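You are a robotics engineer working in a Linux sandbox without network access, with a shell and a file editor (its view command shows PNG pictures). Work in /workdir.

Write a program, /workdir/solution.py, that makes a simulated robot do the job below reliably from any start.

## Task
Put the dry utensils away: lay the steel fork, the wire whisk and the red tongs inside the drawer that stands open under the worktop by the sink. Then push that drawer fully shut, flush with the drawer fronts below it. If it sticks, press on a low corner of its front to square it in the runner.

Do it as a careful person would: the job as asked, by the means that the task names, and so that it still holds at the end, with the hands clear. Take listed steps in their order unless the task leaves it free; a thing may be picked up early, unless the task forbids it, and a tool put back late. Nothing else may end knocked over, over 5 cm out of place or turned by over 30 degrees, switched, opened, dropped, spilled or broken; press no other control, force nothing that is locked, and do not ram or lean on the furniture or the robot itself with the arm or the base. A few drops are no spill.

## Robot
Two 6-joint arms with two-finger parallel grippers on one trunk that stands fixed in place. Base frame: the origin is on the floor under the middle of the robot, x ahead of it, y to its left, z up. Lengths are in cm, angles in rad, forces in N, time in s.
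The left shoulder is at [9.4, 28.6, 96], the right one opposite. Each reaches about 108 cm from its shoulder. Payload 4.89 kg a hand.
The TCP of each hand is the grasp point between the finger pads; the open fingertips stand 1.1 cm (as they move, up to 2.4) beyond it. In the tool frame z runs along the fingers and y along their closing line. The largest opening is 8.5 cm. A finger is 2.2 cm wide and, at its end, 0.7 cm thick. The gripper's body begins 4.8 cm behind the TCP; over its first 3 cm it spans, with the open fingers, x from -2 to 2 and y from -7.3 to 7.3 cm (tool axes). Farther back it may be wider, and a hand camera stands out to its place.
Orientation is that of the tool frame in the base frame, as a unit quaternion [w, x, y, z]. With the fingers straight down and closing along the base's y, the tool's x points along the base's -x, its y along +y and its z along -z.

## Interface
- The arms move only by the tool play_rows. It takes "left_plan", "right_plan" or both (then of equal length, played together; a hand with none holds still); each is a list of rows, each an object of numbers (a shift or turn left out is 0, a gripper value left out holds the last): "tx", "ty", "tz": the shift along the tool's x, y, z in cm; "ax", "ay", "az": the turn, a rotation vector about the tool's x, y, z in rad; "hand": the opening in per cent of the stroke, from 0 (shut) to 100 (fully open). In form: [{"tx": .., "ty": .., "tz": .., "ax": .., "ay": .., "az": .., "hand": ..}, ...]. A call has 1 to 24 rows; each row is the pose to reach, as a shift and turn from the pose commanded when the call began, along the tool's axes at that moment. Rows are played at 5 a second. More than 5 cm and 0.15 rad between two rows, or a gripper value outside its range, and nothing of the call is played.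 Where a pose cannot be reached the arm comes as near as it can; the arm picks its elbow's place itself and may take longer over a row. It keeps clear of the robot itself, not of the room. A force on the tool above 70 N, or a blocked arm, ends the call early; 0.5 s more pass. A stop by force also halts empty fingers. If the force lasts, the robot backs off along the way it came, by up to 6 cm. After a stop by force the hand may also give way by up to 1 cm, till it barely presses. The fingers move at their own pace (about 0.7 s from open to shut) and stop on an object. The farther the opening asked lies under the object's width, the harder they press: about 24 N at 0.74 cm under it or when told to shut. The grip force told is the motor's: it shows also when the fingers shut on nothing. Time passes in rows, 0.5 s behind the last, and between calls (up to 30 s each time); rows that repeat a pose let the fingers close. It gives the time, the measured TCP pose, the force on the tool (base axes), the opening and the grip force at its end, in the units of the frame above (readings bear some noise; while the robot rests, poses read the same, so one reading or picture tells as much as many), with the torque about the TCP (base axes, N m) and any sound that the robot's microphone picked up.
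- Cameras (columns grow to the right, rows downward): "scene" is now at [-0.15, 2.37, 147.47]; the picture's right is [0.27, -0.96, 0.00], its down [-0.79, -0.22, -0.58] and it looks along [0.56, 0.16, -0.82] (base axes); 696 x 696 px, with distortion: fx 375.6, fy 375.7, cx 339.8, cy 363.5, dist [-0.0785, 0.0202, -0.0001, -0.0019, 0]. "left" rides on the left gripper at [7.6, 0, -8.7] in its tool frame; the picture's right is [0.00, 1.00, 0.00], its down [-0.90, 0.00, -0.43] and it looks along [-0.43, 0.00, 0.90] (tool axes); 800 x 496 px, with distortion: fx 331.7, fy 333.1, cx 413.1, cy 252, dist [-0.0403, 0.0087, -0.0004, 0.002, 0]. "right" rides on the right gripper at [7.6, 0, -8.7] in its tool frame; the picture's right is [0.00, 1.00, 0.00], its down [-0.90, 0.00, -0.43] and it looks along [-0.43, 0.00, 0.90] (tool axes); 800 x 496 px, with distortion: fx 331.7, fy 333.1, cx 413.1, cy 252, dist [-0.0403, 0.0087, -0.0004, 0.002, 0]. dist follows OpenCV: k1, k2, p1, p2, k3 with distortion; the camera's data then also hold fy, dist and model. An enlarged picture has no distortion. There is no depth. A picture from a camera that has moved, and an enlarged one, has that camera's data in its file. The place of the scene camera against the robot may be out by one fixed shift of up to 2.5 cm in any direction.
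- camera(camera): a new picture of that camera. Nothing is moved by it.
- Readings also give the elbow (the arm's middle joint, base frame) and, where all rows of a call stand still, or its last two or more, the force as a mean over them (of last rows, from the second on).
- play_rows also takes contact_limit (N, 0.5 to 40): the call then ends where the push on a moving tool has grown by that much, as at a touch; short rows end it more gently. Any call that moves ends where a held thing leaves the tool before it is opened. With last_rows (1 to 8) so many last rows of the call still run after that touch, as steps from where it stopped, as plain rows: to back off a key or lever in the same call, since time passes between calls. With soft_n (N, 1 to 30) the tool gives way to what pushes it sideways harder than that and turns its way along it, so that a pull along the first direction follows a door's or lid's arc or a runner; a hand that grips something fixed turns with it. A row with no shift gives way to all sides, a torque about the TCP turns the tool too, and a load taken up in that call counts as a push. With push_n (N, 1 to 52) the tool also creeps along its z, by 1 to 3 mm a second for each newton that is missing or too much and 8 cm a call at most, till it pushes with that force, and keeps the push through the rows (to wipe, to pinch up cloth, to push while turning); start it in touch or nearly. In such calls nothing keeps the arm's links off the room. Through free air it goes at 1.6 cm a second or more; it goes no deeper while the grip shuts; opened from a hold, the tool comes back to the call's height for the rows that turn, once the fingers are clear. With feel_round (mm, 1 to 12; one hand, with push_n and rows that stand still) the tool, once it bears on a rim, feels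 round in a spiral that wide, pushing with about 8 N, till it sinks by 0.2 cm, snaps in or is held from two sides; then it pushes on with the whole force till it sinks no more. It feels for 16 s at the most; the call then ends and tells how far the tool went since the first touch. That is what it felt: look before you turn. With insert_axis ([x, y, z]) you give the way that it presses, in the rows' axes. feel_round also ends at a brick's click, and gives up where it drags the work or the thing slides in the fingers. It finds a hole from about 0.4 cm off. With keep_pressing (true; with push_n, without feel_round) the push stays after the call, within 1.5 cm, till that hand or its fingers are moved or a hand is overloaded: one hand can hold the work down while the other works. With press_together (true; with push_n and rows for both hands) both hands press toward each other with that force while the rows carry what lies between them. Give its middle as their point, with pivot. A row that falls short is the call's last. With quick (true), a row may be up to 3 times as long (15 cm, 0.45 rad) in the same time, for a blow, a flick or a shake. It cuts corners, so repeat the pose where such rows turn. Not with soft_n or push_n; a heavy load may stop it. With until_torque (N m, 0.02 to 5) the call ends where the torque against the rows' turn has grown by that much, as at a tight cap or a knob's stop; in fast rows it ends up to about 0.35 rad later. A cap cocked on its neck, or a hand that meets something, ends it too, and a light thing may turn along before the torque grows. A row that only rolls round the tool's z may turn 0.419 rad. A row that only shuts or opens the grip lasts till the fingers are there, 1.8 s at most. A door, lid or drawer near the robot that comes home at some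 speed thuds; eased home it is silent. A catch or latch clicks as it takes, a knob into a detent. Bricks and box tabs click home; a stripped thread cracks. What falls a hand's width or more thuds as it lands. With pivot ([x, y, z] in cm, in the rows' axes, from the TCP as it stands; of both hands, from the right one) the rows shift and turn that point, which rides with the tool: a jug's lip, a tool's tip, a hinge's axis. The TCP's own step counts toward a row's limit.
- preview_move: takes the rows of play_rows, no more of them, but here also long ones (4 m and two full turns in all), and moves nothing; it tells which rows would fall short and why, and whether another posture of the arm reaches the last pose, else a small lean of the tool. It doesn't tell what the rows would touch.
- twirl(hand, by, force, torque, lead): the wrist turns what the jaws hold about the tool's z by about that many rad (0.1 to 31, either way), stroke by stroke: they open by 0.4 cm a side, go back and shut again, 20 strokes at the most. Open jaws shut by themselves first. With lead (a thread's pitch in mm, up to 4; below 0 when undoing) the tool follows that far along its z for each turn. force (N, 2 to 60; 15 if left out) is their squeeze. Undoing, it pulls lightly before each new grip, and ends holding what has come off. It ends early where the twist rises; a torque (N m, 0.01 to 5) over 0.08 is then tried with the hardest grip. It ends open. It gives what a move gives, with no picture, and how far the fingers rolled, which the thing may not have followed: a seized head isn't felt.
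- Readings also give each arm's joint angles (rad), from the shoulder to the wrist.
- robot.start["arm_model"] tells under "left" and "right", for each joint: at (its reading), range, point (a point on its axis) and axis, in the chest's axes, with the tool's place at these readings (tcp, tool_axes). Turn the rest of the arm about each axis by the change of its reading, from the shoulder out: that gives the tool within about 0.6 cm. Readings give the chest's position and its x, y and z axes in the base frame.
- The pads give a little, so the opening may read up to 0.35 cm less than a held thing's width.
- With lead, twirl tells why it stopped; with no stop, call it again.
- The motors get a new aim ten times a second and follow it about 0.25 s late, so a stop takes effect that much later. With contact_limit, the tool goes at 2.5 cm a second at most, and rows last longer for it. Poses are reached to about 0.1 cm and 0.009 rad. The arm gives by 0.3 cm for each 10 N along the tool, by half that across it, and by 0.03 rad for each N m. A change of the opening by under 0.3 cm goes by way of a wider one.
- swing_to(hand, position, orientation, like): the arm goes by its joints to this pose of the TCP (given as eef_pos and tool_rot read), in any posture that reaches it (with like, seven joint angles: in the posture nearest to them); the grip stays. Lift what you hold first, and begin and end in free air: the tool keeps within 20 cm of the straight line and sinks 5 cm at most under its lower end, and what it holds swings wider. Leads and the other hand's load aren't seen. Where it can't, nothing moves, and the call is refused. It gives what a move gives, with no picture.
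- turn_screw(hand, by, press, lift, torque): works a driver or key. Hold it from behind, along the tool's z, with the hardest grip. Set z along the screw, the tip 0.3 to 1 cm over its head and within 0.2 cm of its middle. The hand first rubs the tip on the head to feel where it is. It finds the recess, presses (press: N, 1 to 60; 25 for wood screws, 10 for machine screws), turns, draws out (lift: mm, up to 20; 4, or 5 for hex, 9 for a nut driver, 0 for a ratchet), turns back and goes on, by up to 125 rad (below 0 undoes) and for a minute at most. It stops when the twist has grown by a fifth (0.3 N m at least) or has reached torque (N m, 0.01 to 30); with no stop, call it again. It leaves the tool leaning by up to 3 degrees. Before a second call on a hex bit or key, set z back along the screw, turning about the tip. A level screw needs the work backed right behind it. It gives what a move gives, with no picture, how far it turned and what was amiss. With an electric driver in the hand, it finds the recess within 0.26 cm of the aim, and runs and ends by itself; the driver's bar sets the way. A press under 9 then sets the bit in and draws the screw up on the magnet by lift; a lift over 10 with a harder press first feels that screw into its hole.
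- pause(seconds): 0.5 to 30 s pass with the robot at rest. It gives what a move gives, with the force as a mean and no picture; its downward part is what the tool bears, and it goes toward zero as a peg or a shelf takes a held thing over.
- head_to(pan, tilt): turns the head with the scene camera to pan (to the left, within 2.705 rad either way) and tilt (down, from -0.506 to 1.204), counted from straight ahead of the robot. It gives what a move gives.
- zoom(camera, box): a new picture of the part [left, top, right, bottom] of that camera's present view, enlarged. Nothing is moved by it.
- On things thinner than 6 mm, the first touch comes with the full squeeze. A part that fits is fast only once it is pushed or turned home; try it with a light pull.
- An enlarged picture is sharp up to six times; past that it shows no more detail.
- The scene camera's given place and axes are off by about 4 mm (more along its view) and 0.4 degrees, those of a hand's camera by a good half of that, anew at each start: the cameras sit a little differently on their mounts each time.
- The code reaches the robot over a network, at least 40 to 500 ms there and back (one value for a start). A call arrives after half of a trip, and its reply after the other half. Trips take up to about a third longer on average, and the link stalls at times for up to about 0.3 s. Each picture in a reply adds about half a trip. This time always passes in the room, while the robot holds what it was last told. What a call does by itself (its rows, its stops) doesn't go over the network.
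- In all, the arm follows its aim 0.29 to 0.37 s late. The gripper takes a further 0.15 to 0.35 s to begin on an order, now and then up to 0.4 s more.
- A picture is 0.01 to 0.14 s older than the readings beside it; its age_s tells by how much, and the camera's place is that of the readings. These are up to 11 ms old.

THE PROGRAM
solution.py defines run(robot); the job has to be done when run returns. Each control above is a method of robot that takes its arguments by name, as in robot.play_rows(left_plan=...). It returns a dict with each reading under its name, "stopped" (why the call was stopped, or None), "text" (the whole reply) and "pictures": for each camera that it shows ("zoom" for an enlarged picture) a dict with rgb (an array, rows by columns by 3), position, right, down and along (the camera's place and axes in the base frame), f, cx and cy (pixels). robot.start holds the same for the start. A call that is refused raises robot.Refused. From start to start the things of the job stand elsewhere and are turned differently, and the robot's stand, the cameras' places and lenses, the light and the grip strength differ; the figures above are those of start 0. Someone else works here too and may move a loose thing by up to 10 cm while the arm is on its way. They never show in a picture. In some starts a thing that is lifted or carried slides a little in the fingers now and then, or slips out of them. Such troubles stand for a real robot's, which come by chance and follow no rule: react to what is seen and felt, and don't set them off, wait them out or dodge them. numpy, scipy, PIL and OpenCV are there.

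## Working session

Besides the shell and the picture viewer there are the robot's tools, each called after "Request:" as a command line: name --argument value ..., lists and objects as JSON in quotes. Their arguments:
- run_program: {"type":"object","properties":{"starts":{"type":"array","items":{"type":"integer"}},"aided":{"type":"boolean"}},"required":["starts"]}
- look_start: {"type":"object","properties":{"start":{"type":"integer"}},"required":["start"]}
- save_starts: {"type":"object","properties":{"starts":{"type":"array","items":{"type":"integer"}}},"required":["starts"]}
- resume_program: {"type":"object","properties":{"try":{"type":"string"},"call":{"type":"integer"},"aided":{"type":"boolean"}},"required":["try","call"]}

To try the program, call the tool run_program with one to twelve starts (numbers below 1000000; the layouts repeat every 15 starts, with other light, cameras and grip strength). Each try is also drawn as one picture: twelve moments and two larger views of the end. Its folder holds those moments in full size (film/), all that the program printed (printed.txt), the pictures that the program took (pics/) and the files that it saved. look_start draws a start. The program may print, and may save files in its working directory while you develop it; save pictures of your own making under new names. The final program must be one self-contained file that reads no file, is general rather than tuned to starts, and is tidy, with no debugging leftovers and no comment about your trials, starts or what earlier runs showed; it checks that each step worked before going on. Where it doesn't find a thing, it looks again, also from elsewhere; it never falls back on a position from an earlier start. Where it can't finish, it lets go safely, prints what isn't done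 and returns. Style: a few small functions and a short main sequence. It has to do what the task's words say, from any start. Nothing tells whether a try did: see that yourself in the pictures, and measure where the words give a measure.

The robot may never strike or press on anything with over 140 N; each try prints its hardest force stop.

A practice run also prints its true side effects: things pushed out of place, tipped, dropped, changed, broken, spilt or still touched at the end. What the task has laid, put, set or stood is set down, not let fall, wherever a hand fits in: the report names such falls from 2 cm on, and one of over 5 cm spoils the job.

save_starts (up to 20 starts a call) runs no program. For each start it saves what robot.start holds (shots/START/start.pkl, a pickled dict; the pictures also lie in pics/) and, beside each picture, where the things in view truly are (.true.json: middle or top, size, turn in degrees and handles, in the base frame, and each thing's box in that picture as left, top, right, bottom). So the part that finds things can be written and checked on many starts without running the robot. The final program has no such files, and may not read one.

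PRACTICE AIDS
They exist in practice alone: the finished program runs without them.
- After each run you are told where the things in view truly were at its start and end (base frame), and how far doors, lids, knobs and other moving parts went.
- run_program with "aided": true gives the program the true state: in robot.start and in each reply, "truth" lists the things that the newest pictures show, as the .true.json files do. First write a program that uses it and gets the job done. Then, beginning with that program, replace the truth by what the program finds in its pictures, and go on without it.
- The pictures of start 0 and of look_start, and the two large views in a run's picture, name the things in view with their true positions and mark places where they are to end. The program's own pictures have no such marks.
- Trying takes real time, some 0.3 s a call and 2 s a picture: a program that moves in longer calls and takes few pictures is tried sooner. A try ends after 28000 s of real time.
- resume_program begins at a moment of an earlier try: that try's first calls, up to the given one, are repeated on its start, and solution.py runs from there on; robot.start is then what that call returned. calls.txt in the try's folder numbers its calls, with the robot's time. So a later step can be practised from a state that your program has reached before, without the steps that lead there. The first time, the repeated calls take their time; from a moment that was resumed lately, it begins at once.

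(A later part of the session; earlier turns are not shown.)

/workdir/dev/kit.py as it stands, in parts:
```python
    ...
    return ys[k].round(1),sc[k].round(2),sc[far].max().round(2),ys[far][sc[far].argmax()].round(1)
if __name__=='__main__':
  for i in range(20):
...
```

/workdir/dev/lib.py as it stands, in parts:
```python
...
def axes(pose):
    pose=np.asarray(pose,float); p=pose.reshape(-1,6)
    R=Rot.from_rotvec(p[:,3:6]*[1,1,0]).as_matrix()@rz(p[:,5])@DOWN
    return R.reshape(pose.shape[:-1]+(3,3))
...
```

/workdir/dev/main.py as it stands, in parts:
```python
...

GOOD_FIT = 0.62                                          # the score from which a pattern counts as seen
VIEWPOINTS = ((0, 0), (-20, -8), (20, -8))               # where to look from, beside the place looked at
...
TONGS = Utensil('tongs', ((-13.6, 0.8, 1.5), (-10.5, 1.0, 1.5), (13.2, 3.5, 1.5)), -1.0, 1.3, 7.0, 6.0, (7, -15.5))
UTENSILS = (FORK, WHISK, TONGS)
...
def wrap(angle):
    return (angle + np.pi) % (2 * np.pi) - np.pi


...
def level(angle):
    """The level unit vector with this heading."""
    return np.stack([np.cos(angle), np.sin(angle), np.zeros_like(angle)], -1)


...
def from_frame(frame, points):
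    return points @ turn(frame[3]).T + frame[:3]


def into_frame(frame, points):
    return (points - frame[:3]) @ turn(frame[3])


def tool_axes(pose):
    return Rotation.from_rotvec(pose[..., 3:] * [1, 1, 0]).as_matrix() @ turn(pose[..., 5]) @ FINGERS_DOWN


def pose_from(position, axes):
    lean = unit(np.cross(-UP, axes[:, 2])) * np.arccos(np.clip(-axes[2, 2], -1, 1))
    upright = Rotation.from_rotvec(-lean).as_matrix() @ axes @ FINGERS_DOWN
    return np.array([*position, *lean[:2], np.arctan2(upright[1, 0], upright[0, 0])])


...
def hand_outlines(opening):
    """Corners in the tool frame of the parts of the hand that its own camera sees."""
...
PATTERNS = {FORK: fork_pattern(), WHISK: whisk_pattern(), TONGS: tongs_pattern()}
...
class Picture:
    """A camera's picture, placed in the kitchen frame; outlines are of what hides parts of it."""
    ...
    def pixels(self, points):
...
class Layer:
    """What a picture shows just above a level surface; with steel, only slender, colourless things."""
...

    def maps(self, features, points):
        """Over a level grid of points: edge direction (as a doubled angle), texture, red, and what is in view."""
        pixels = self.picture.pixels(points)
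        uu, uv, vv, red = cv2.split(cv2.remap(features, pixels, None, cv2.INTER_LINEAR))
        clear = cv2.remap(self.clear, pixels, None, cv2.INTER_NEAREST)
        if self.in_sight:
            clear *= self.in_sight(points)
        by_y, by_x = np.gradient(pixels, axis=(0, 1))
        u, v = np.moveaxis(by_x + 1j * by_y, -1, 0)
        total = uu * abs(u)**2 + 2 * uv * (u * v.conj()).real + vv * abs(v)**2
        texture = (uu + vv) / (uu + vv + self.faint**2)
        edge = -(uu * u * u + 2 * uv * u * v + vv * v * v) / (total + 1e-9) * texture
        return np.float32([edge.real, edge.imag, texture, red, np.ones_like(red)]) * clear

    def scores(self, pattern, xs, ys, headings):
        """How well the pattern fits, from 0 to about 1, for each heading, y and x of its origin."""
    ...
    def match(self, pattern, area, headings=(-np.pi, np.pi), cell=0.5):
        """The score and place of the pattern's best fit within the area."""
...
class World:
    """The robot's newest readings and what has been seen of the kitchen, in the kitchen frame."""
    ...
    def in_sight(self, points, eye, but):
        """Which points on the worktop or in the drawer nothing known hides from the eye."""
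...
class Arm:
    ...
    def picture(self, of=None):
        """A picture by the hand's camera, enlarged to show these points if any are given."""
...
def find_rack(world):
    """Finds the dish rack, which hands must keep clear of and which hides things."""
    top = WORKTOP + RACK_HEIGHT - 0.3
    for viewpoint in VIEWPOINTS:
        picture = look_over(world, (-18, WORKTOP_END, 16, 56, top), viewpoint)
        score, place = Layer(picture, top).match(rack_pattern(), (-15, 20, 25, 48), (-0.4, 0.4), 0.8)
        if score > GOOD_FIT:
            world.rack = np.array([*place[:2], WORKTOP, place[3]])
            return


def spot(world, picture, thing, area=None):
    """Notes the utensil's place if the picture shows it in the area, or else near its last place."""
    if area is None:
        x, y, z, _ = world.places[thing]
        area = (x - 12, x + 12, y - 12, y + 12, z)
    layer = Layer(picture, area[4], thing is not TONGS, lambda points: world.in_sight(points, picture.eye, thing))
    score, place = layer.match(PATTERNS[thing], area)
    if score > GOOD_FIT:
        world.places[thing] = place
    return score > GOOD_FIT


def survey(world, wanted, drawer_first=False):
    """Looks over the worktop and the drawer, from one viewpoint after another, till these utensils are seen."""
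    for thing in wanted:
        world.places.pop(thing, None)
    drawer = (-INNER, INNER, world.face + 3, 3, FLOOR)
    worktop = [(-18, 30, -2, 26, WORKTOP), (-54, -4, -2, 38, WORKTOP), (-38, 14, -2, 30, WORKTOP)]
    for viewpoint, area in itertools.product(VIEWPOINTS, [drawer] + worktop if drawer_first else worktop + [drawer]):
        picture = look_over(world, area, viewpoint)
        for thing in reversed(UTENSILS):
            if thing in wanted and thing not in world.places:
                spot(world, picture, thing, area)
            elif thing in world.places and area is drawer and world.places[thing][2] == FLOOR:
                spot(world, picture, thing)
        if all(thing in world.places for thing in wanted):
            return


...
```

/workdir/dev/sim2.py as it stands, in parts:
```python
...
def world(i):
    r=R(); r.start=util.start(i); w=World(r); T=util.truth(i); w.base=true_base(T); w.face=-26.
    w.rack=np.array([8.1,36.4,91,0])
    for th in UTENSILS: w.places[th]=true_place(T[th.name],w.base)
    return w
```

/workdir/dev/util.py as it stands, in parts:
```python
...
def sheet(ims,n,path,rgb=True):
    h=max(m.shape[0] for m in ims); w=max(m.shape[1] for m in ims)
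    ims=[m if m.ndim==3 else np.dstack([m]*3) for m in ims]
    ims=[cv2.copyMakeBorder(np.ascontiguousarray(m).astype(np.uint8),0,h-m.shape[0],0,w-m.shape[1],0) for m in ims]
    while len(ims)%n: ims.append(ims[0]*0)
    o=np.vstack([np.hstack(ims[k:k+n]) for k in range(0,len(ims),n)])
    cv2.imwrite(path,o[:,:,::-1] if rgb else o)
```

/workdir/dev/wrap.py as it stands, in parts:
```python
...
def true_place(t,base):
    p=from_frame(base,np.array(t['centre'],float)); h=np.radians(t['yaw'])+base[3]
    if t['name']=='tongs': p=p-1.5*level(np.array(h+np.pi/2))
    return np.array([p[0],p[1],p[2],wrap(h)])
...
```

```bash
cd /workdir; grep -n "tongs 0" runs/011_start30/log.txt | sed -n 1,8p | cut -c1-150;  grep -n "match whisk\|match tongs" runs/011_start37/log.txt | cut -c1-150 | sed -n '1,8p;18,24p'; cat > dev/look.py <<'E'
import sys,pickle,numpy as np,cv2,util
from main import *
def load(run):
    D=pickle.load(open(f'/workdir/runs/{run}/data.pkl','rb'))
    for d in D: d['data']['rgb']=cv2.imdecode(d['data']['rgb'],1)
    return D
def pic(d):
    return Picture(d['data'],d['base'],d['pose'][:3]+hand_outlines(d['opening'])@tool_axes(d['pose']).T)
def wld(d):
    w=World.__new__(World); w.base=d['base']; w.face=d['face']; w.rack=d['rack']; w.places={t:d['places'][t.name] for t in UTENSILS if t.name in d['places']}; return w
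def draw(d):
    p=pic(d); im=p.rgb.copy(); im[p.clear==0]=im[p.clear==0]//2+np.uint8([0,0,100])
    for t,pl in wld(d).places.items():
        for q in p.pixels(from_frame(pl,np.vstack(PATTERNS[t])[:,:3])): cv2.circle(im,(int(q[0]),int(q[1])),1,(0,255,0),-1)
    cv2.putText(im,str(d['n']),(5,20),0,.7,(255,255,0),2)
    return im
if __name__=='__main__':
    ims=[]
    for a in sys.argv[1:]:
        run,ns=a.split(':'); D=load(run)
        ims+=[draw(d) for d in D if str(d['n']) in ns.split(',')]
    util.sheet(ims,2,'/tmp/o.png')
E
cd dev; python -c "
import look
for r in ('011_start30','011_start37'): print([(d['n'],d['side'][0]) for d in look.load(r)])"
```

```text
15:    match tongs 0.14 [-17.5  -0.6  91. ] -98 true [-27.2   2.6  92.5] err 8.8 -5.1 -110deg 0.2s
19:    match tongs 0.78 [-27.4   2.5  91. ] 11 true [-27.2   2.6  92.5] err -0.2 -0.0 -1deg 0.4s
101:    match tongs 0.71 [-27.4   2.5  91. ] 11 true [-27.2   2.6  92.5] err -0.2 -0.0 -1deg 0.2s
103:    match tongs 0.74 [-27.6   2.5  91. ] 11 true [-27.2   2.6  92.5] err -0.4 -0.0 -1deg 0.2s
107:    match tongs 0.29 [-27.4   2.5  91. ] 11 true [-27.2   2.6  92.5] err -0.2 -0.0 -1deg 0.2s
113:    match tongs 0.14 [-17.6  -0.6  91. ] -98 true [-27.2   2.6  92.5] err 8.7 -5.1 -110deg 0.3s
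115:    match tongs 0.80 [-27.6   2.5  91. ] 11 true [-27.2   2.6  92.5] err -0.4 0.0 -1deg 0.5s
120:    match tongs 0.77 [-27.5   2.5  91. ] 11 true [-27.2   2.6  92.5] err -0.3 -0.0 -1deg 0.2s
15:    match tongs 0.05 [-18.  -2.  91.] -180 true [-36.1   8.5  92.7] err 18.6 -9.5 -177deg 0.3s
16:    match whisk 1.01 [ 7.9  6.9 91. ] -13 true [ 8.3  6.9 93.7] err -0.3 -0.1 -1deg 0.8s
19:    match tongs 1.04 [-36.3   8.2  91. ] -4 true [-36.1   8.5  92.7] err -0.1 -0.3 -1deg 0.3s
61:    match whisk 0.69 [ 7.9  6.9 91. ] -11 true [ 8.3  6.9 93.7] err -0.3 -0.2 1deg 0.5s
63:    match whisk 0.45 [ 7.4  7.1 91. ] -12 true [ 8.3  6.9 93.7] err -0.9 -0.1 0deg 0.5s
68:    match whisk 1.00 [ 7.9  6.9 91. ] -13 true [ 8.3  6.9 93.7] err -0.4 -0.2 -1deg 0.9s
73:    match whisk 0.72 [ 8.   6.9 91. ] -12 true [ 8.3  6.9 93.7] err -0.2 -0.1 0deg 0.5s
75:    match whisk 0.44 [ 7.1  7.1 91. ] -12 true [ 8.3  6.9 93.7] err -1.1 -0.0 0deg 0.5s
116:    match whisk 0.98 [ 8.   6.9 91. ] -12 true [ 8.3  6.9 93.7] err -0.2 -0.1 -0deg 0.8s
121:    match whisk 0.68 [ 7.4  7.1 91. ] -12 true [ 8.3  6.9 93.7] err -0.8 -0.0 0deg 0.6s
123:    match whisk 0.43 [ 6.7  7.2 91. ] -11 true [ 8.3  6.9 93.7] err -1.6 -0.1 1deg 0.7s
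128:    match whisk 1.00 [ 8.2  6.7 91. ] -12 true [ 8.3  6.9 93.7] err 0.0 -0.2 0deg 0.9s
133:    match tongs 0.83 [-36.8   8.5  91. ] -3 true [-36.1   8.5  92.7] err -0.7 -0.0 0deg 0.2s
135:    match tongs 0.86 [-36.6   8.5  91. ] -3 true [-36.1   8.5  92.7] err -0.5 0.0 0deg 0.2s
139:    match tongs 0.34 [-37.1   8.6  91. ] -4 true [-36.1   8.5  92.7] err -1.0 0.0 -1deg 0.2s
[(6, 'l'), (9, 'r'), (12, 'l'), (14, 'l'), (16, 'l'), (19, 'l'), (23, 'l'), (34, 'l'), (36, 'l'), (38, 'l'), (40, 'l'), (42, 'l'), (44, 'l'), (46, 'l'), (48, 'l'), (50, 'l'), (52, 'l'), (54, 'l'), (56, 'l'), (58, 'l'), (60, 'l'), (63, 'l'), (67, 'l'), (71, 'l'), (73, 'l'), (75, 'l'), (78, 'l'), (82, 'l'), (86, 'l'), (88, 'l'), (90, 'l'), (93, 'l'), (97, 'l'), (101, 'l'), (103, 'l'), (105, 'l'), (108, 'l'), (112, 'l'), (116, 'l'), (118, 'l'), (120, 'l'), (123, 'l'), (127, 'l'), (131, 'l'), (133, 'l'), (135, 'l'), (138, 'l'), (142, 'l'), (146, 'l'), (148, 'l')]
[(6, 'r'), (8, 'r'), (10, 'r'), (13, 'l'), (15, 'l'), (18, 'l'), (22, 'l'), (28, 'r'), (32, 'l'), (35, 'l'), (39, 'l'), (50, 'l'), (53, 'r'), (56, 'r'), (60, 'r'), (62, 'r'), (65, 'r'), (69, 'r'), (71, 'r'), (74, 'r'), (78, 'r'), (80, 'r'), (83, 'r'), (87, 'r'), (89, 'r'), (92, 'r'), (96, 'r'), (98, 'r'), (101, 'r'), (105, 'r'), (107, 'r'), (110, 'r'), (114, 'r'), (118, 'r'), (121, 'l'), (124, 'r'), (127, 'r'), (131, 'r'), (135, 'r'), (138, 'l'), (141, 'r'), (144, 'r'), (148, 'r'), (152, 'r'), (155, 'l'), (158, 'r'), (161, 'r'), (165, 'r'), (169, 'r'), (172, 'l'), (175, 'r'), (178, 'r'), (182, 'r'), (186, 'r'), (189, 'l'), (192, 'r'), (195, 'r'), (199, 'r'), (203, 'r'), (206, 'l')]
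```

```bash
cd /workdir/dev; python look.py 011_start30:36,60,63,67 011_start37:60,62
```

```text
(no output)
```

View /tmp/o.png

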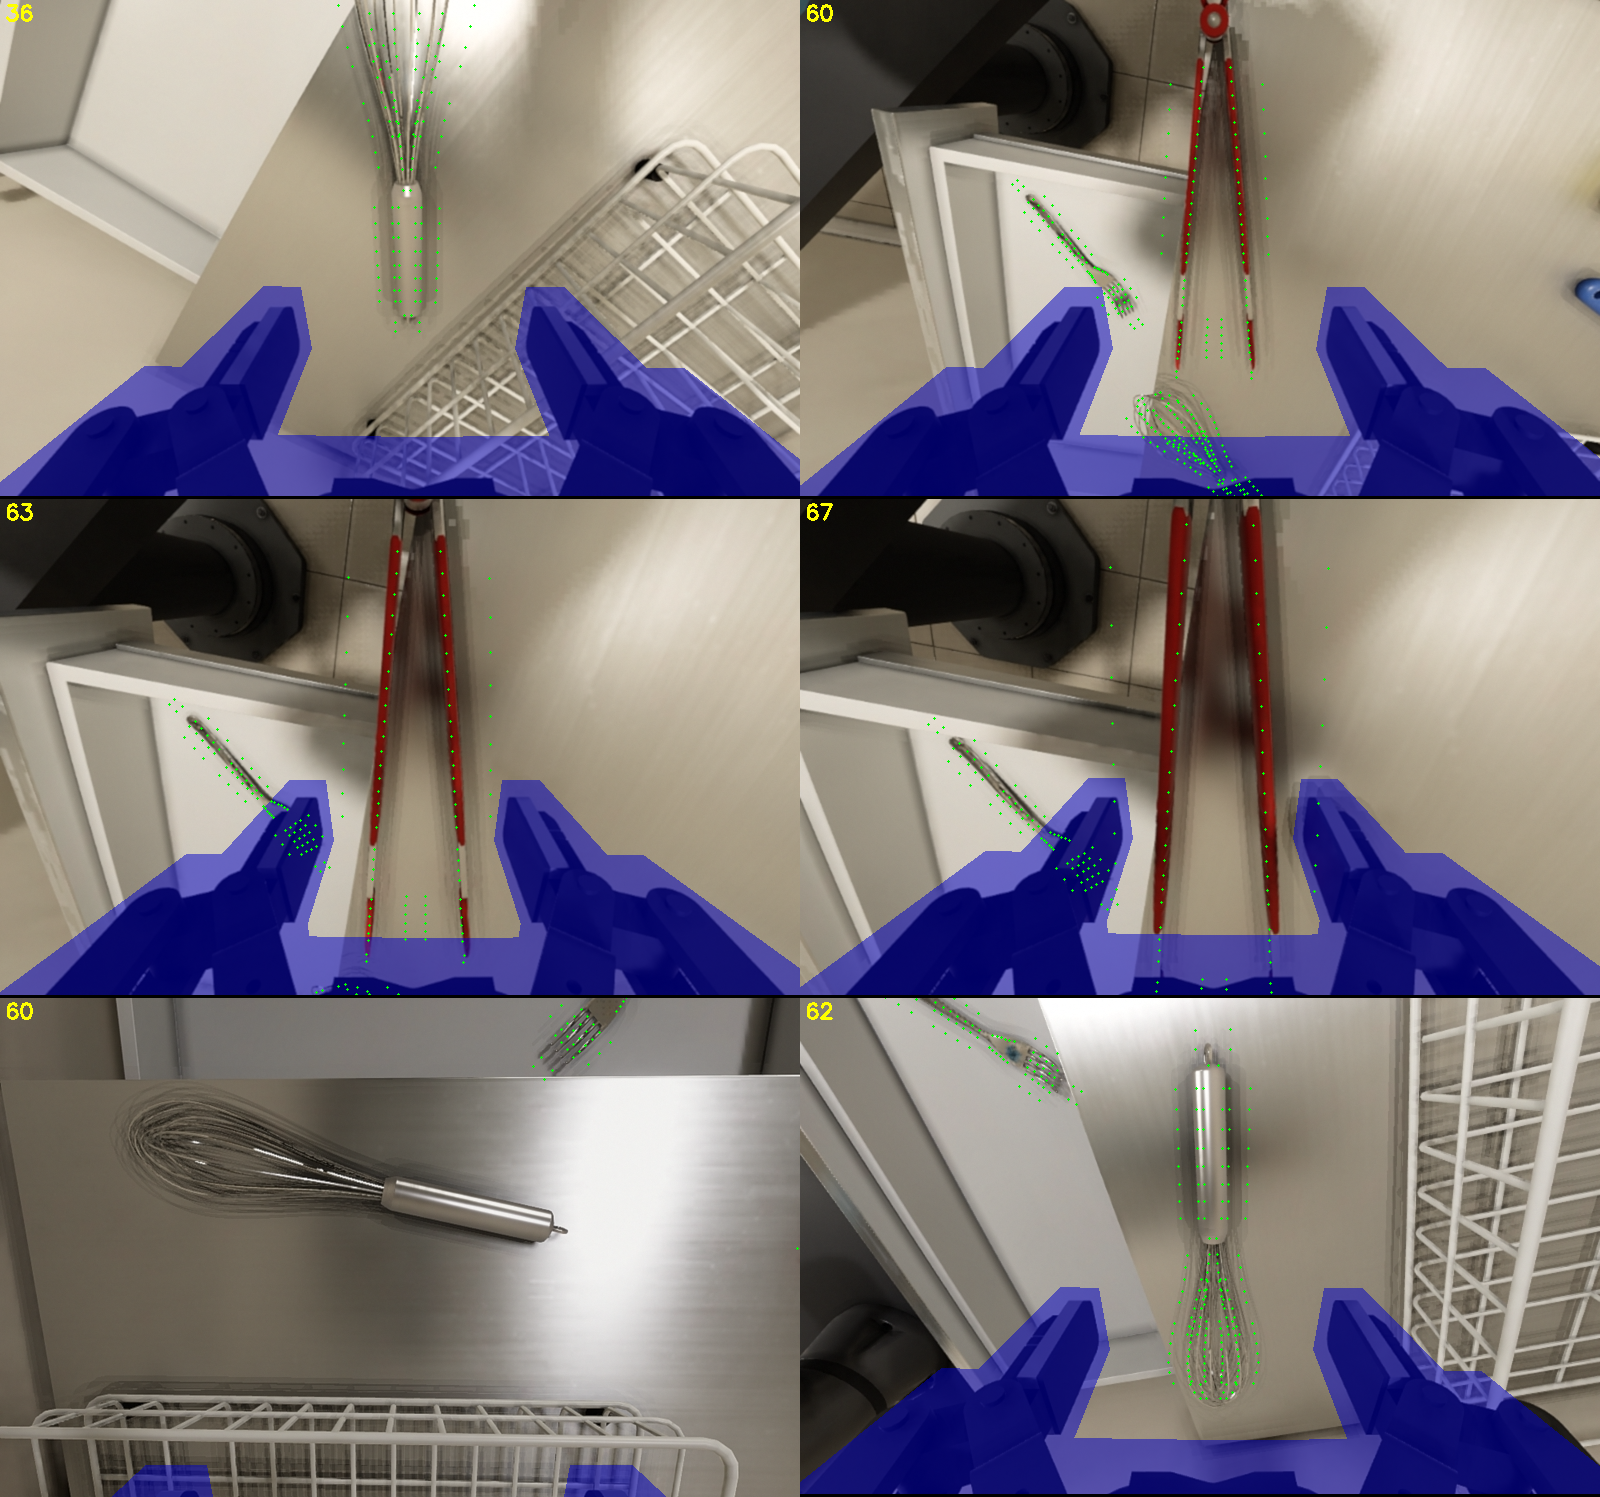

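```bash
cd /workdir/dev; export OMP_NUM_THREADS=1 OPENBLAS_NUM_THREADS=1; cat data.py; sed -n 1,60p ev.py; python - <<'E'
import pickle,glob
f=sorted(glob.glob('/workdir/runs/007_start1/data*.pkl'));print(len(f),f[:3])
d=pickle.load(open(f[0],'rb')); print(type(d), d.keys() if isinstance(d,dict) else len(d))
E
```

```text
import pickle,glob,cv2,numpy as np
def files(pat='00[67]_*'): return sorted(glob.glob(f'/workdir/runs/{pat}/data*.pkl'))
def load(f):
    p=pickle.load(open(f,'rb')); p['rgb']=cv2.imdecode(p['rgb'],1); return p
import sys,time; import sight; from sight import *; from data import *; import util, sim
from multiprocessing import Pool
cv2.setNumThreads(1)
idx=pickle.load(open('idx.pkl','rb'))
def vis(P,b,th,pl,shown):
    m=np.vstack(MARKS[th]); m=m[m[:,4:].sum(1)>0]; pts=m[:,:3]@turn(pl[3]).T+pl[:3]
    c=cv2.remap(P.clear,P.pixels(pts)[None],None,cv2.INTER_NEAREST)[0]*shown(pts,P.eye); w=m[:,4:].sum(1)
    return (c*w).sum()/w.sum()
def one(a):
    f,tag,names=a; p=load(f); P=Picture(p,p['width'],p['base']); b=p['base']; res=[]
    for th in (FORK,WHISK,TONGS):
        if th.name not in names or th.name not in p['all']: continue
        if tag.startswith('held'): continue
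        pl=sim.true_place(p['all'][th.name],b)
        for z,area,shown in [(WORKTOP,WORK_AREA,on_worktop(RACK_AT)),(FLOOR,DRAWER_AREA,in_drawer(30))]:
            if z==FLOOR and tag.split()[0] not in('drawer','laid'): continue
            if z==WORKTOP and tag.split()[0] in('laid','drawer'): continue
            if th is not TONGS: shown=without(shown,[(o,sim.true_place(p['all'][o.name],b)) for o in (WHISK,TONGS) if o is not th and o.name in p['all']])
            t=time.time(); fits=match(Layer(P,z,shown,th is not TONGS),MARKS[th],area,all=True); t=time.time()-t
            v=vis(P,b,th,pl,shown) if pl[2]==z else 0
            good=[(s,q) for s,q in fits if pl[2]==z and np.hypot(*(q-pl)[:2])<2.5 and abs(wrap(q[3]-pl[3]))<.25]
            bad=[(s,q) for s,q in fits if not any(q is g for _,g in good)]
            g=max(good,key=lambda x:x[0]) if good else (0,None); bd=max(bad,key=lambda x:x[0]) if bad else (0,None)
            err=None if g[1] is None else np.array([*((g[1]-pl)[:3]@turn(pl[3]))[:2],np.degrees(wrap(g[1][3]-pl[3]))])
            res.append(dict(f=f,tag=tag,th=th.name,z=z,v=v,good=g[0],bad=bd[0],err=err,badpl=bd[1],pl=pl,t=t))
    return res
def report(R):
    for th in ('fork','whisk','tongs'):
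        r=[x for x in R if x['th']==th]
        if not r: continue
        for key in sorted({(x['tag'].split()[0],x['z']) for x in r}):
            q=[x for x in r if (x['tag'].split()[0],x['z'])==key]; v=[x for x in q if x['v']>.85]
            g=np.array([x['good'] for x in v] or [0]); bd=np.array([x['bad'] for x in q]); e=np.array([x['err'] for x in v if x['err'] is not None] or [[0,0,0]])
            print(th,key,len(v),len(q),'good',np.percentile(g,[0,10,50]).round(2),'bad',np.percentile(bd,[50,90,100]).round(2),'wrong',sum(x['bad']>x['good'] for x in v),'errmax',np.abs(e).max(0).round(2),'mean',e.mean(0).round(2))
    print('time',np.mean([x['t'] for x in R]))
if __name__=='__main__':
    sight.TAU=float(sys.argv[1]); names=sys.argv[2]; step=int(sys.argv[3])
    jobs=[(f,t,names) for f,t in idx if t!='scene'][::step]
    with Pool(2) as pool: R=sum(pool.map(one,jobs),[])
    pickle.dump(R,open('R.pkl','wb')); report(R)
17 ['/workdir/runs/007_start1/data000.pkl', '/workdir/runs/007_start1/data001.pkl', '/workdir/runs/007_start1/data002.pkl']
<class 'dict'> dict_keys(['position', 'right', 'down', 'along', 'f', 'cx', 'cy', 'fy', 'dist', 'model', 'age_s', 'rgb', 'truth', 'cam', 'tag', 'base', 'all', 'width'])
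```

```bash
cd /workdir/dev; export OMP_NUM_THREADS=1 OPENBLAS_NUM_THREADS=1; python - <<'E'
s=open('main.py').read()
old=s[s.index("    def maps(self, features, points):"):s.index("        by_y, by_x = np.gradient")]
new='''    def in_view(self, points):
        clear = cv2.remap(self.clear, self.picture.pixels(points), None, cv2.INTER_NEAREST)
        return clear * self.in_sight(points) if self.in_sight else clear

    def shown(self, pattern, place):
        """As much of the pattern as is in view when it lies at this place."""
        parts = []
        for part in pattern:
            seen = self.in_view(from_frame(place, part[None, :, :3]))[0] > 0
            share = np.maximum(part[seen, 4:], 0).sum() / np.maximum(part[:, 4:], 0).sum()
            if share > 0.35:
                parts.append(np.hstack([part[seen, :4], part[seen, 4:] / share]))
        return parts or pattern

    def maps(self, features, points):
        """Over a level grid of points: edge direction (as a doubled angle), texture, red, and what is in view."""
        pixels = self.picture.pixels(points)
        uu, uv, vv, red = cv2.split(cv2.remap(features, pixels, None, cv2.INTER_LINEAR))
'''
s=s.replace(old,new).replace("np.ones_like(red)]) * clear","np.ones_like(red)]) * self.in_view(points)")
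old=s[s.index("    if area is None:\n        x, y, z, _ = world.places[thing]"):s.index("    if score > GOOD_FIT:\n        world.places[thing] = place")]
new='''    z = world.places[thing][2] if area is None else area[4]
    layer = Layer(picture, z, thing is not TONGS, lambda points: world.in_sight(points, picture.eye, thing))
    if area is None:
        x, y, _, heading = last = world.places[thing]
        score, place = layer.match(layer.shown(PATTERNS[thing], last), (x - 12, x + 12, y - 12, y + 12),
                                   (heading - 0.8, heading + 0.8))
    else:
        score, place = layer.match(PATTERNS[thing], area)
'''
s=s.replace(old,new)
open('main.py','w').write(s)
E
cat > ev2.py <<'E'
import sys,pickle,glob,collections; from main import *; import data,look,sim2
from multiprocessing import Pool
cv2.setNumThreads(1)
np.set_printoptions(suppress=True,linewidth=200,precision=2)
def items():
    out=[]
    for f,tag in pickle.load(open('idx.pkl','rb')):
        if tag.split()[0] in ('hover','hover13','hover5','laid') or tag.startswith('hover'): out.append(('old',f,tag))
    return out
def from_old(f):
    p=data.load(f); base=np.array(p['base']) if np.shape(p['base'])==(4,) else None
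    return p
if __name__=='__main__':
    print(collections.Counter(t for f,t in pickle.load(open('idx.pkl','rb'))))
    p=data.load(items()[0][1]); print(p['base'],p['width'],p['cam'])
E
python ev2.py; grep -n "class Picture" -A25 sight.py
```

```text
Counter({'survey': 90, 'drawer': 59, 'hover13 tongs': 38, 'hover5 tongs': 38, 'hover13 fork': 19, 'hover5 fork': 18, 'hover13 whisk': 16, 'hover5 whisk': 15, 'scene': 14, 'held fork': 14, 'laid fork': 14, 'held whisk': 14, 'laid whisk': 14, 'held tongs': 7, 'laid tongs': 7, 'lost tongs': 1, 'lost fork': 1})
[-28.85 -53.56   0.     0.79] 8.54 left
26:class Picture:
27-    def __init__(self, data, opening=None, base=None):
28-        self.data = data
29-        self.eye = from_frame(base, data['position'])
30-        self.axes = turn(base[3]) @ np.column_stack([data[name] for name in ('right', 'down', 'along')])
31-        rgb = data['rgb'].astype(np.float32) + 8
32-        self.grey = cv2.cvtColor(data['rgb'], cv2.COLOR_RGB2GRAY)
33-        tint = np.log(rgb) - np.log(rgb.mean(-1, keepdims=True))
34-        tint -= np.median(tint[::8, ::8], (0, 1))
35-        self.red = np.clip((tint[..., 0] - tint[..., 1:].max(-1) - 0.5) / 0.4, 0, 1)
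36-        self.colourful = maximum_filter(cv2.GaussianBlur(np.ptp(tint, axis=-1), (0, 0), 1.5) > 0.65, 7)
37-        self.clear = np.ones(self.grey.shape, np.float32)
38-        if opening is not None:
39-            self.clear[int(0.9 * len(rgb)):] = 0
40-            for hull in hand_outline(opening):
41-                self.hide(self.lens(hull))
42-
43-    def hide(self, pixels):
44-        cv2.fillConvexPoly(self.clear, cv2.convexHull(pixels.astype(np.int32)), 0)
45-
46-    def lens(self, seen):
47-        """Pixels for points in the camera's frame."""
48-        data = self.data
49-        x, y = np.clip(np.moveaxis(seen[..., :2] / np.maximum(seen[..., 2:], 0.1), -1, 0), -2, 2)
50-        k1, k2, p1, p2, k3 = data.get('dist', np.zeros(5))
51-        r2 = x * x + y * y
```

```bash
cd /workdir/dev; export OMP_NUM_THREADS=1 OPENBLAS_NUM_THREADS=1; cat > ev2.py <<'E'
import sys,pickle,glob,collections,os; import main; from main import *; import data,look,sim2
from multiprocessing import Pool
cv2.setNumThreads(1)
np.set_printoptions(suppress=True,linewidth=200,precision=2)
CAM=np.array([[0,1,0],[-.903,0,-.43],[-.43,0,.903]]).T
def old_items():
    for f,tag in pickle.load(open('idx.pkl','rb')):
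        if tag.split()[0] in ('hover13','hover5','laid'): yield f,tag
def old(f):
    p=data.load(f); base=np.array(p['base']); P=Picture(p,base); A=P.axes@CAM.T; tcp=P.eye-A@[7.6,0,-8.7]
    return dict(data=p,base=base,face=-26.,rack=np.array([8.1,36.4,91,0]),truth=p['all'],pose=pose_from(tcp,A),opening=p['width'],places={})
def score(d,th,tag,key):
    w=look.wld(d); P=look.pic(d)
    w.places={t:sim2.true_place(d['truth'][t.name],w.base) for t in UTENSILS if t.name in d['truth']}
    if th not in w.places: return None
    pl=w.places[th]; x,y,z,h=pl
    L=Layer(P,z,th is not TONGS,lambda p:w.in_sight(p,P.eye,th)); pat=L.shown(PATTERNS[th],pl)
    s,q=L.match(pat,(x-12,x+12,y-12,y+12),(h-.8,h+.8))
    xs,ys,hs=np.arange(x-12,x+12,.4),np.arange(y-12,y+12,.4),np.arange(h-.8,h+.8,.06)
    S=L.scores(pat,xs,ys,hs); H,Y,X=np.meshgrid(hs,ys,xs,indexing='ij'); loc=into_frame(pl,np.stack([X,Y,X*0+z],-1))
    far=(abs(loc[...,0])>3)|(abs(loc[...,1])>1.5)|(abs(H-h)>.25)
    return dict(tag=tag,th=th.name,key=key,s=s,bad=S[far].max(),n=len(pat),err=np.array([*into_frame(pl,q[:3])[:2],np.degrees(wrap(q[3]-h))]))
def one(a):
    f,tag=a; th={t.name:t for t in UTENSILS}[tag.split()[1]]
    return [score(old(f),th,tag.split()[0],f)]
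def new(run):
    out=[]
    for d in look.load(run):
        if 'dist' not in d['data'] or not d['truth']: continue
        for th in UTENSILS:
            if th.name not in d['truth']: continue
            pl=sim2.true_place(d['truth'][th.name],d['base']); v=pl[:3]+th.grip_at*level(pl[3])-d['pose'][:3]
            A=tool_axes(d['pose']); t=v@A
            if np.hypot(*t[:2])<3.5: out.append(score(d,th,'laid' if pl[2]<80 else 'hover13' if t[2]>12 else 'hover5' if t[2]>5 else 'grasp',(run,d['n'])))
    return out
def report(R):
    for th in ('fork','whisk','tongs'):
        for tag in ('hover13','hover5','grasp','laid'):
            q=[x for x in R if x and x['th']==th and x['tag']==tag]
            if not q: continue
            e=np.array([x['err'] for x in q])
            print(th,tag,len(q),'s',np.percentile([x['s'] for x in q],[0,10,50]),'bad',np.percentile([x['bad'] for x in q],[50,90,100]),'parts',sorted({x['n'] for x in q}),'errmax',abs(e).max(0),'mean',e.mean(0))
if __name__=='__main__':
    runs=[os.path.basename(os.path.dirname(f)) for f in sorted(glob.glob('/workdir/runs/'+sys.argv[1]+'/data.pkl'))]
    with Pool(2) as pool: R=sum((pool.map(one,list(old_items())) if len(sys.argv)>2 else [])+pool.map(new,runs),[])
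    pickle.dump(R,open('R2.pkl','wb')); report(R)
E
time python ev2.py '011*' old
```

```text
fork hover13 22 s [0.88 0.9  0.94] bad [0.36 0.41 0.43] parts [5] errmax [0.68 0.62 1.03] mean [ 0.08  0.08 -0.04]
fork hover5 21 s [0.83 0.9  0.97] bad [0.4  0.46 0.69] parts [2, 4, 5] errmax [0.63 0.59 3.09] mean [ 0.15  0.06 -0.3 ]
fork grasp 3 s [0.97 0.97 0.98] bad [0.34 0.35 0.35] parts [4] errmax [0.49 0.12 1.49] mean [ 0.37 -0.03 -0.15]
fork laid 16 s [0.76 0.91 0.96] bad [0.34 0.36 0.38] parts [5] errmax [0.36 0.48 1.42] mean [-0.07 -0.01  0.1 ]
whisk hover13 28 s [0.67 0.7  0.75] bad [0.51 0.59 0.67] parts [4, 5] errmax [0.46 0.52 2.75] mean [-0.17 -0.15  0.86]
whisk hover5 21 s [0.74 0.76 0.83] bad [0.67 0.69 0.79] parts [2, 3, 4] errmax [0.73 0.62 1.81] mean [-0.33 -0.16  0.73]
whisk laid 14 s [0.7  0.71 0.78] bad [0.5  0.61 0.68] parts [4, 5] errmax [0.69 0.95 6.72] mean [-0.13 -0.31  1.58]
tongs hover13 50 s [0.61 0.75 0.89] bad [0.25 0.33 0.38] parts [3] errmax [1.13 0.62 1.29] mean [-0.47  0.01 -0.16]
tongs hover5 50 s [0.81 0.84 0.94] bad [0.27 0.46 0.71] parts [2, 3] errmax [0.99 0.62 0.99] mean [-0.43  0.03 -0.1 ]
tongs grasp 12 s [0.91 0.91 0.93] bad [0.5  0.58 0.6 ] parts [2] errmax [1.49 0.08 1.8 ] mean [-1.05 -0.04 -0.9 ]
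tongs laid 7 s [0.81 0.82 0.89] bad [0.23 0.24 0.25] parts [3] errmax [1.08 0.67 0.74] mean [-0.66  0.12 -0.25]
real	0m45.932s
user	1m23.720s
sys	0m1.281s
```

```bash
cd /workdir/dev; python - <<'E'
s=open('main.py').read()
old=s[s.index("def spot(world, picture, thing, area=None):"):s.index("def survey(")]
new='''def fit_utensil(world, picture, thing, area=None):
    """Notes the utensil's place if the picture shows it in the area, or else near its last place."""
    z = area[4] if area else world.places[thing][2]
    layer = Layer(picture, z, thing is not TONGS, lambda points: world.in_sight(points, picture.eye, thing))
    if area:
        score, place = layer.match(PATTERNS[thing], area)
    else:
        x, y, _, heading = last = world.places[thing]
        score, place = layer.match(layer.shown(PATTERNS[thing], last), (x - 12, x + 12, y - 12, y + 12),
                                   (heading - 0.8, heading + 0.8))
    seen = score > (GOOD_FIT if area else FAIR_FIT)
    if seen:
        world.places[thing] = place
    return seen


'''
s=s.replace(old,new).replace("spot(world,","fit_utensil(world,")
s=s.replace("GOOD_FIT = 0.62                                          # the score from which a pattern counts as seen",
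"GOOD_FIT, FAIR_FIT = 0.62, 0.55                          # scores to find a thing anew, and near its last place")
open('main.py','w').write(s)
E
grep -n "fit_utensil" main.py; sed -n 20,60p ../runs/011_start37/log.txt | cut -c1-170
```

```text
625:def fit_utensil(world, picture, thing, area=None):
651:                fit_utensil(world, picture, thing, area)
653:                fit_utensil(world, picture, thing)
756:    if not fit_utensil(world, grasp.arm.picture(), thing):
862:            if fit_utensil(world, grasp.arm.picture(), thing):
    match fork 0.95 [-17.2  18.   91. ] 98 true [-17.4  18.7  92.1] err -0.6 -0.2 -0deg 0.4s
13 < survey 
13 > plan_grasp fork
13 < plan_grasp left flip 0 pitch 0 roll 0 goal [-14.  -12.   76.8  45. ]
15 t=29 camera left (496, 800) eye [-16.    9.4 115.5]
    match fork 0.89 [-17.2  18.4  91. ] 98 true [-17.4  18.7  92.1] err -0.3 -0.2 0deg 0.3s
18 t=32 camera left (496, 800) eye [-15.9   9.7 107.2]
    match fork 0.95 [-17.3  19.   91. ] 98 true [-17.4  18.7  92.1] err 0.3 -0.1 0deg 0.3s
18 > take
20 t=37   stop: stopped in row 10 (left hand): the force on the tool changed by as much as was asked; the  [] [array([-17.2,  17.6,  93.3,   0. ,  -0. ,   1.7])]
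22 t=38 camera left (496, 800) eye [-16.1  10.2 102.3]
    match fork 0.83 [-17.3  18.8  91. ] 98 true [-17.4  18.7  92.1] err 0.1 -0.1 0deg 0.3s
23 < take [0.83, 8.5]
23 > lay
25 t=42   stop: stopped in row 3 (left hand): the held thing left the tool; the commanded pose is now the  [] [array([-16.7,  15.4, 101.5,   0. ,   0. ,   1.7])]
25 < lay TROUBLE the left hand was held up: stopped in row 3 (left hand): the held thing left the tool; the commanded pose is now the measured one
25 > clear_hands
25 < clear_hands 
25 > survey
28 t=49 zoom [174, 9, 659, 296] (499, 800) eye [  4.4  11.7 130. ]
    match fork 0.85 [-16.6  15.1  91. ] 98 true [-16.7  15.1  92.1] err -0.0 -0.1 0deg 0.4s
28 < survey 
28 > plan_grasp fork
28 < plan_grasp left flip 0 pitch 0 roll 0 goal [-14.  -12.   76.8  45. ]
32 t=62 camera left (496, 800) eye [-15.1   6.6 115. ]
    match fork 0.89 [-16.5  14.9  91. ] 98 true [-16.7  15.1  92.1] err -0.2 -0.2 0deg 0.3s
35 t=66 camera left (496, 800) eye [-15.5   6.1 107.1]
    match fork 0.91 [-16.6  15.2  91. ] 98 true [-16.7  15.1  92.1] err 0.1 -0.1 0deg 0.3s
35 > take
37 t=70   stop: stopped in row 11 (left hand): the force on the tool changed by as much as was asked; the  [] [array([-16.5,  13.8,  93.3,   0. ,   0. ,   1.7])]
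39 t=71 camera left (496, 800) eye [-15.4   6.5 102.2]
    match fork 0.78 [-16.6  14.7  91. ] 98 true [-16.7  15.1  92.1] err -0.3 -0.1 0deg 0.4s
40 < take [0.83, 8.5]
40 > lay
45 t=89   stop: stopped in row 11 (left hand): the force on the tool changed by as much as was asked; the  [] [array([-15.1, -13. ,  79.3,   0. ,  -0. ,   0.8])]
49 < lay 
50 t=95 camera left (496, 800) eye [-20.3 -18.1 107.2]
    match fork 0.94 [-14.4 -12.5  76.8] 45 true [-14.3 -12.2  77.8] err -0.2 -0.1 0deg 0.2s
50 > plan_grasp whisk
50 < plan_grasp right flip 0 pitch 0 roll 0 goal [  8.  -10.   76.8   0. ]
53 t=106 camera right (496, 800) eye [ -3.3   9.6 115.3]
```

Request:
run_program --starts '[30,37,33]' --aided true

```text
start 30: the program ran to its end; ended at 185 s after 87 calls; force stops 0; side effects: none; picture: runs/012_start30/film.png
truly, at the start (base frame, cm): fork middle [55.6, 54.2, 92.1], turned 126.0 degrees; top sink drawer inside top [59.2, 18.4, 76.8], turned -45.0 degrees; whisk middle [64.2, 22.6, 93.7], turned 173.0 degrees; tongs middle [41.7, 39.7, 92.5], turned -33.0 degrees; top sink drawer middle [54.5, 13.7, 78.7], slid to 30.0 (shut 0.0, open 47.5); sponge middle [58.0, 69.3, 92.6]; dish rack middle [89.8, 37.5, 97.3], turned -45.0 degrees; dish brush middle [74.2, 67.2, 93.0], turned 25.0 degrees
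truly, at the end (base frame, cm): fork middle [61.1, 40.2, 77.8], turned 0.0 degrees; whisk middle [78.1, 26.3, 79.4], turned 135.0 degrees; tongs middle [76.2, 23.0, 78.2], turned -45.0 degrees; top sink drawer middle [75.7, 34.9, 78.7], slid to -0.0 (shut 0.0, open 47.5); second sink drawer middle [75.7, 34.9, 64.1], slid to -0.0 (shut 0.0, open 47.5)
truly, parts that move: top sink drawer slides from 0 (shut) to 475 (open) mm: 300 at the start, -0 to 300 on the way, -0 at the end; second sink drawer slides from 0 (shut) to 475 (open) mm: 0 at the start, 0 to 0 on the way, -0 at the end; third sink drawer slides from 0 (shut) to 475 (open) mm: 0 at the start, 0 to 0 on the way, 0 at the end
The drawer is shut.

start 37: the program ran to its end; ended at 527 s after 261 calls; force stops 0; side effects: none; picture: runs/012_start37/film.png
truly, at the start (base frame, cm): fork middle [67.2, -6.4, 92.1], turned 8.0 degrees; top sink drawer inside top [49.9, -23.9, 76.8], turned -90.0 degrees; whisk middle [55.5, -32.1, 93.7], turned -102.0 degrees; tongs middle [58.5, 12.2, 92.7], turned -93.0 degrees; top sink drawer middle [43.3, -23.9, 78.7], slid to 30.0 (shut 0.0, open 47.5)
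truly, at the end (base frame, cm): fork middle [36.3, -9.7, 77.8], turned -45.0 degrees; top sink drawer inside top [49.9, -23.9, 76.8], turned -90.0 degrees; whisk middle [39.0, -32.2, 78.1], turned -91.0 degrees; tongs middle [57.5, 14.8, 92.5], turned -92.0 degrees; top sink drawer middle [43.3, -23.9, 78.7], slid to 30.0 (shut 0.0, open 47.5)
truly, parts that move: top sink drawer slides from 0 (shut) to 475 (open) mm: 300 at the start, 300 to 300 on the way, 300 at the end; second sink drawer slides from 0 (shut) to 475 (open) mm: 0 at the start, 0 to 0 on the way, 0 at the end
Looking again, because the whisk slipped out.
Looking again, because the left hand was held up: it fell short.
Looking again, because the left hand was held up: it fell short.
Looking again, because the left hand was held up: it fell short.
Looking again, because the left hand was held up: it fell short.
Looking again, because the left hand was held up: it fell short.
Looking again, because the left hand was held up: it fell short.
Not done: the tongs is not in the drawer.
Not done: the drawer is not shut.

start 33: the program ran to its end; ended at 231 s after 116 calls; force stops 0; side effects: none; picture: runs/012_start33/film.png
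truly, at the start (base frame, cm): fork middle [86.5, -4.9, 92.1], turned 70.0 degrees; top sink drawer inside top [64.9, -28.9, 76.8], turned -90.0 degrees; whisk middle [72.7, -41.7, 93.7], turned -71.0 degrees; tongs middle [76.2, -1.0, 92.5], turned 90.0 degrees; top sink drawer middle [58.3, -28.9, 78.7], slid to 30.0 (shut 0.0, open 47.5)
truly, at the end (base frame, cm): fork middle [81.2, -14.4, 77.8], turned -44.0 degrees; whisk middle [83.6, -37.4, 79.4], turned -91.0 degrees; tongs middle [76.9, -34.3, 78.2], turned 91.0 degrees; top sink drawer middle [88.3, -28.9, 78.7], slid to -0.0 (shut 0.0, open 47.5); second sink drawer middle [88.3, -28.9, 64.1], slid to -0.0 (shut 0.0, open 47.5)
truly, parts that move: top sink drawer slides from 0 (shut) to 475 (open) mm: 300 at the start, 0 to 300 on the way, -0 at the end; second sink drawer slides from 0 (shut) to 475 (open) mm: 0 at the start, 0 to 0 on the way, -0 at the end; third sink drawer slides from 0 (shut) to 475 (open) mm: 0 at the start, 0 to 0 on the way, 0 at the end
Looking again, because the right hand was held up: stopped in row 7 (right hand): the held thing left the tool; the commanded pose is now the measured one.
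The drawer is shut.
```

```bash
cd /workdir; cut -c1-175 runs/012_start37/log.txt | sed -n '36,135p' | sed 's/the force on the tool changed by as much as was asked; the/TOUCH/; s/(496, 800)//; s/(499, 800)//'
```

```text
27 t=43 camera left  eye [-15.8   0.9 107.2]
    match other 0.91 [-17.4   9.6  91. ] 100  0.2s
27 > take
29 t=47   stop: stopped in row 10 (left hand): TOUCH  [] [array([-17.1,   8.3,  93.3,  -0. ,   0. ,   1.8])]
31 t=48 camera left  eye [-15.8   1.1 102.3]
    match other 0.94 [-17.5  10.   91. ] 100  0.1s
32 < take [0.84, 8.5]
32 > lay
37 t=66   stop: stopped in row 11 (left hand): TOUCH  [] [array([-14.9, -12.9,  79.4,   0. ,  -0. ,   0.8])]
41 < lay 
42 t=72 camera left  eye [-19.9 -18.3 107.2]
    match other 0.97 [-14.1 -12.6  76.8] 44  0.2s
42 > plan_grasp whisk
42 < plan_grasp right flip 0 pitch 0 roll 0 goal [  8.  -10.   76.8   0. ]
45 t=83 camera right  eye [ -3.3   9.4 115.1]
    match other 0.71 [ 8.   6.9 91. ] -12  0.5s
48 t=86 camera right  eye [ -3.4   9.4 107.2]
    match other 0.81 [ 7.9  7.  91. ] -11  0.3s
48 > take
50 t=91   stop: stopped in row 11 (right hand): TOUCH [] [array([ 3.9,  7.8, 93.2, -0. ,  0. , -0.2])]
52 t=92 camera right  eye [ -3.5   9.3 102.2]
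    match other 0.93 [ 8.   6.6 91. ] -13  0.3s
53 < take [8.5, 2.0]
53 > lay
54 < lay TROUBLE the whisk slipped out
54 > clear_hands
56 < clear_hands 
56 > survey
59 t=103 zoom [178, 9, 663, 297]  eye [  4.5  11.7 129.9]
    match whisk 0.97 [ 7.5 11.4 91. ] 3 true [ 8.  11.8 92.4] err -0.5 -0.3 1deg 0.9s
59 < survey 
59 > plan_grasp whisk
59 < plan_grasp right flip 0 pitch 0 roll 0 goal [  8.  -10.   76.8   0. ]
61 t=110 camera right  eye [ -4.1  11.  115.2]
    match other 0.71 [ 7.5 11.5 91. ] 4  0.5s
64 t=113 camera right  eye [ -4.1  10.9 107.1]
    match other 0.82 [ 7.6 11.5 91. ] 5  0.3s
64 > take
66 t=117   stop: stopped in row 11 (right hand): TOUCH [] [array([ 3.6, 11. , 93.2, -0. ,  0. ,  0.1])]
68 t=118 camera right  eye [ -4.   10.6 102.2]
    match other 0.91 [ 7.5 11.5 91. ] 4  0.3s
69 < take [8.5, 1.98]
69 > lay
74 t=135   stop: stopped in row 11 (right hand): TOUCH [] [array([  4.1, -10. ,  79.5,   0. ,  -0. ,   0. ])]
78 < lay 
79 t=141 camera right  eye [ -3.7  -9.9 107.1]
    match other 0.76 [ 8.1 -9.6 76.8] -1  0.3s
79 > plan_grasp tongs
79 < plan_grasp left flip 0 pitch 12 roll 0 goal [  6.  -15.   76.8 180. ]
82 t=152 camera left  eye [-39.9   8.6 116.4]
    match other 0.87 [-36.9   8.4  91. ] -3  0.1s
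85 t=155 camera left  eye [-42.2   8.5 108.6]
    match other 0.96 [-37.3   8.4  91. ] -5  0.1s
85 > take
87 t=159   stop: stopped in row 11 (left hand): TOUCH  [] [array([-38.4,   8.7,  92.8,   0. ,   0.2,  -0.1])]
89 t=160 camera left  eye [-43.6   8.9 103.9]
    match other 1.01 [-37.1   8.4  91. ] -4  0.1s
90 < take [1.23, 8.53]
90 > lay
100 t=190   stop: stopped in row 9 (left hand): TOUCH c [] [array([-37.9,   8.4,  94.1,   0. ,   0.2,  -0.1])]
102 < lay TROUBLE the left hand was held up: it fell short
102 > clear_hands
103 < clear_hands 
103 > survey
106 t=200 zoom [175, 9, 658, 296]  eye [  4.3  11.8 130.1]
    match tongs 0.05 [-18.  -2.  91.] -180 true [-36.3   8.3  92.7] err 18.9 -9.0 -176deg 0.3s
110 t=210 zoom [229, 12, 612, 281]  eye [-33.9  -1.1 146.4]
    match tongs 1.05 [-36.4   8.   91. ] -4 true [-36.3   8.3  92.7] err -0.2 -0.3 -0deg 0.4s
110 < survey 
110 > plan_grasp tongs
110 < plan_grasp left flip 0 pitch 12 roll 0 goal [  6.  -15.   76.8 180. ]
112 t=216 camera left  eye [-40.    8.5 116.5]
    match other 0.96 [-36.8   8.2  91. ] -5  0.1s
115 t=219 camera left  eye [-42.2   8.7 108.7]
    match other 1.01 [-36.9   8.2  91. ] -4  0.1s
115 > take
117 t=224   stop: stopped in row 11 (left hand): TOUCH  [] [array([-37.8,   8.2,  92.8,   0. ,   0.2,  -0.1])]
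119 t=224 camera left  eye [-43.3   8.6 103.8]
    match other 1.01 [-37.4   8.3  91. ] -4  0.1s
120 < take [1.25, 8.53]
120 > lay
130 t=254   stop: stopped in row 9 (left hand): TOUCH c [] [array([-37.7,   8.2,  93.6,   0. ,   0.2,  -0.1])]
132 < lay TROUBLE the left hand was held up: it fell short
132 > clear_hands
133 < clear_hands 
133 > survey
136 t=266 zoom [179, 9, 664, 296]  eye [  4.7  11.6 130. ]
    match tongs 0.05 [-18.  -2.  91.] -180 true [-36.5   7.9  92.7] err 19.1 -8.6 -176deg 0.4s
140 t=274 zoom [231, 8, 611, 278]  eye [-34.1  -1.2 146.9]
    match tongs 1.05 [-36.7   7.7  91. ] -4 true [-36.5   7.9  92.7] err -0.3 -0.3 -0deg 0.5s
140 < survey 
140 > plan_grasp tongs
140 < plan_grasp left flip 0 pitch 12 roll 0 goal [  6.  -15.   76.8 180. ]
142 t=280 camera left  eye [-40.3   7.9 116.5]
    match other 0.96 [-37.2   7.8  91. ] -4  0.1s
145 t=283 camera left  eye [-42.5   8.3 108.7]
    match other 1.01 [-37.3   7.8  91. ] -4  0.1s
145 > take
147 t=288   stop: stopped in row 11 (left hand): TOUCH  [] [array([-38.1,   7.9,  92.8,   0. ,   0.2,  -0.1])]
149 t=288 camera left  eye [-43.7   8.3 103.8]
```

```bash
cd /workdir; cut -c1-250 runs/012_start30/log.txt | sed -n '/> push/,$p' | sed 's/the force on the tool changed by as much as was asked; the/TOUCH/'; cut -c1-250 runs/012_start33/log.txt | sed -n '/> push/,$p' | sed 's/the force on the tool changed by as much as was asked; the/TOUCH/'
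```

```text
74 > push
74 > plan_push
74 < plan_push left [-13.  -29.6  82.3   0.1   0.    1.6]
80 t=174   stop: stopped in row 12 (left hand): TOUCH  ['heard: click'] [array([-13.1,   1.7,  81.7,   0.8,   0. ,   1.6])]
80 > touch
82 t=178   stop: stopped in row 10 (left hand): TOUCH  [] [array([-13.1,   1.7,  81.7,   0.8,   0. ,   1.6])]
83 < touch 4.11
83 > touch
85 t=183   stop: stopped in row 11 (left hand): TOUCH  [] [array([-13. ,   1.7,  72.4,   0.8,   0. ,   1.6])]
86 < touch 4.13
87 < push 0.01
end 87 185.3
102 > push
102 > plan_push
102 < plan_push left [-13.  -29.6  82.3   0.1   0.    1.6]
108 t=218   stop: None ['heard: click'] [array([-13. ,   0.4,  81.8,   0.8,   0. ,   1.6])]
109 > touch
111 t=223   stop: stopped in row 7 (left hand): TOUCH c [] [array([-12.9,   1.9,  81.6,   0.8,  -0. ,   1.6])]
112 < touch 4.33
112 > touch
114 t=228   stop: stopped in row 10 (left hand): TOUCH  [] [array([-12.9,   1.9,  72.5,   0.8,  -0. ,   1.6])]
115 < touch 4.34
116 < push 0.01
end 116 230.6
```

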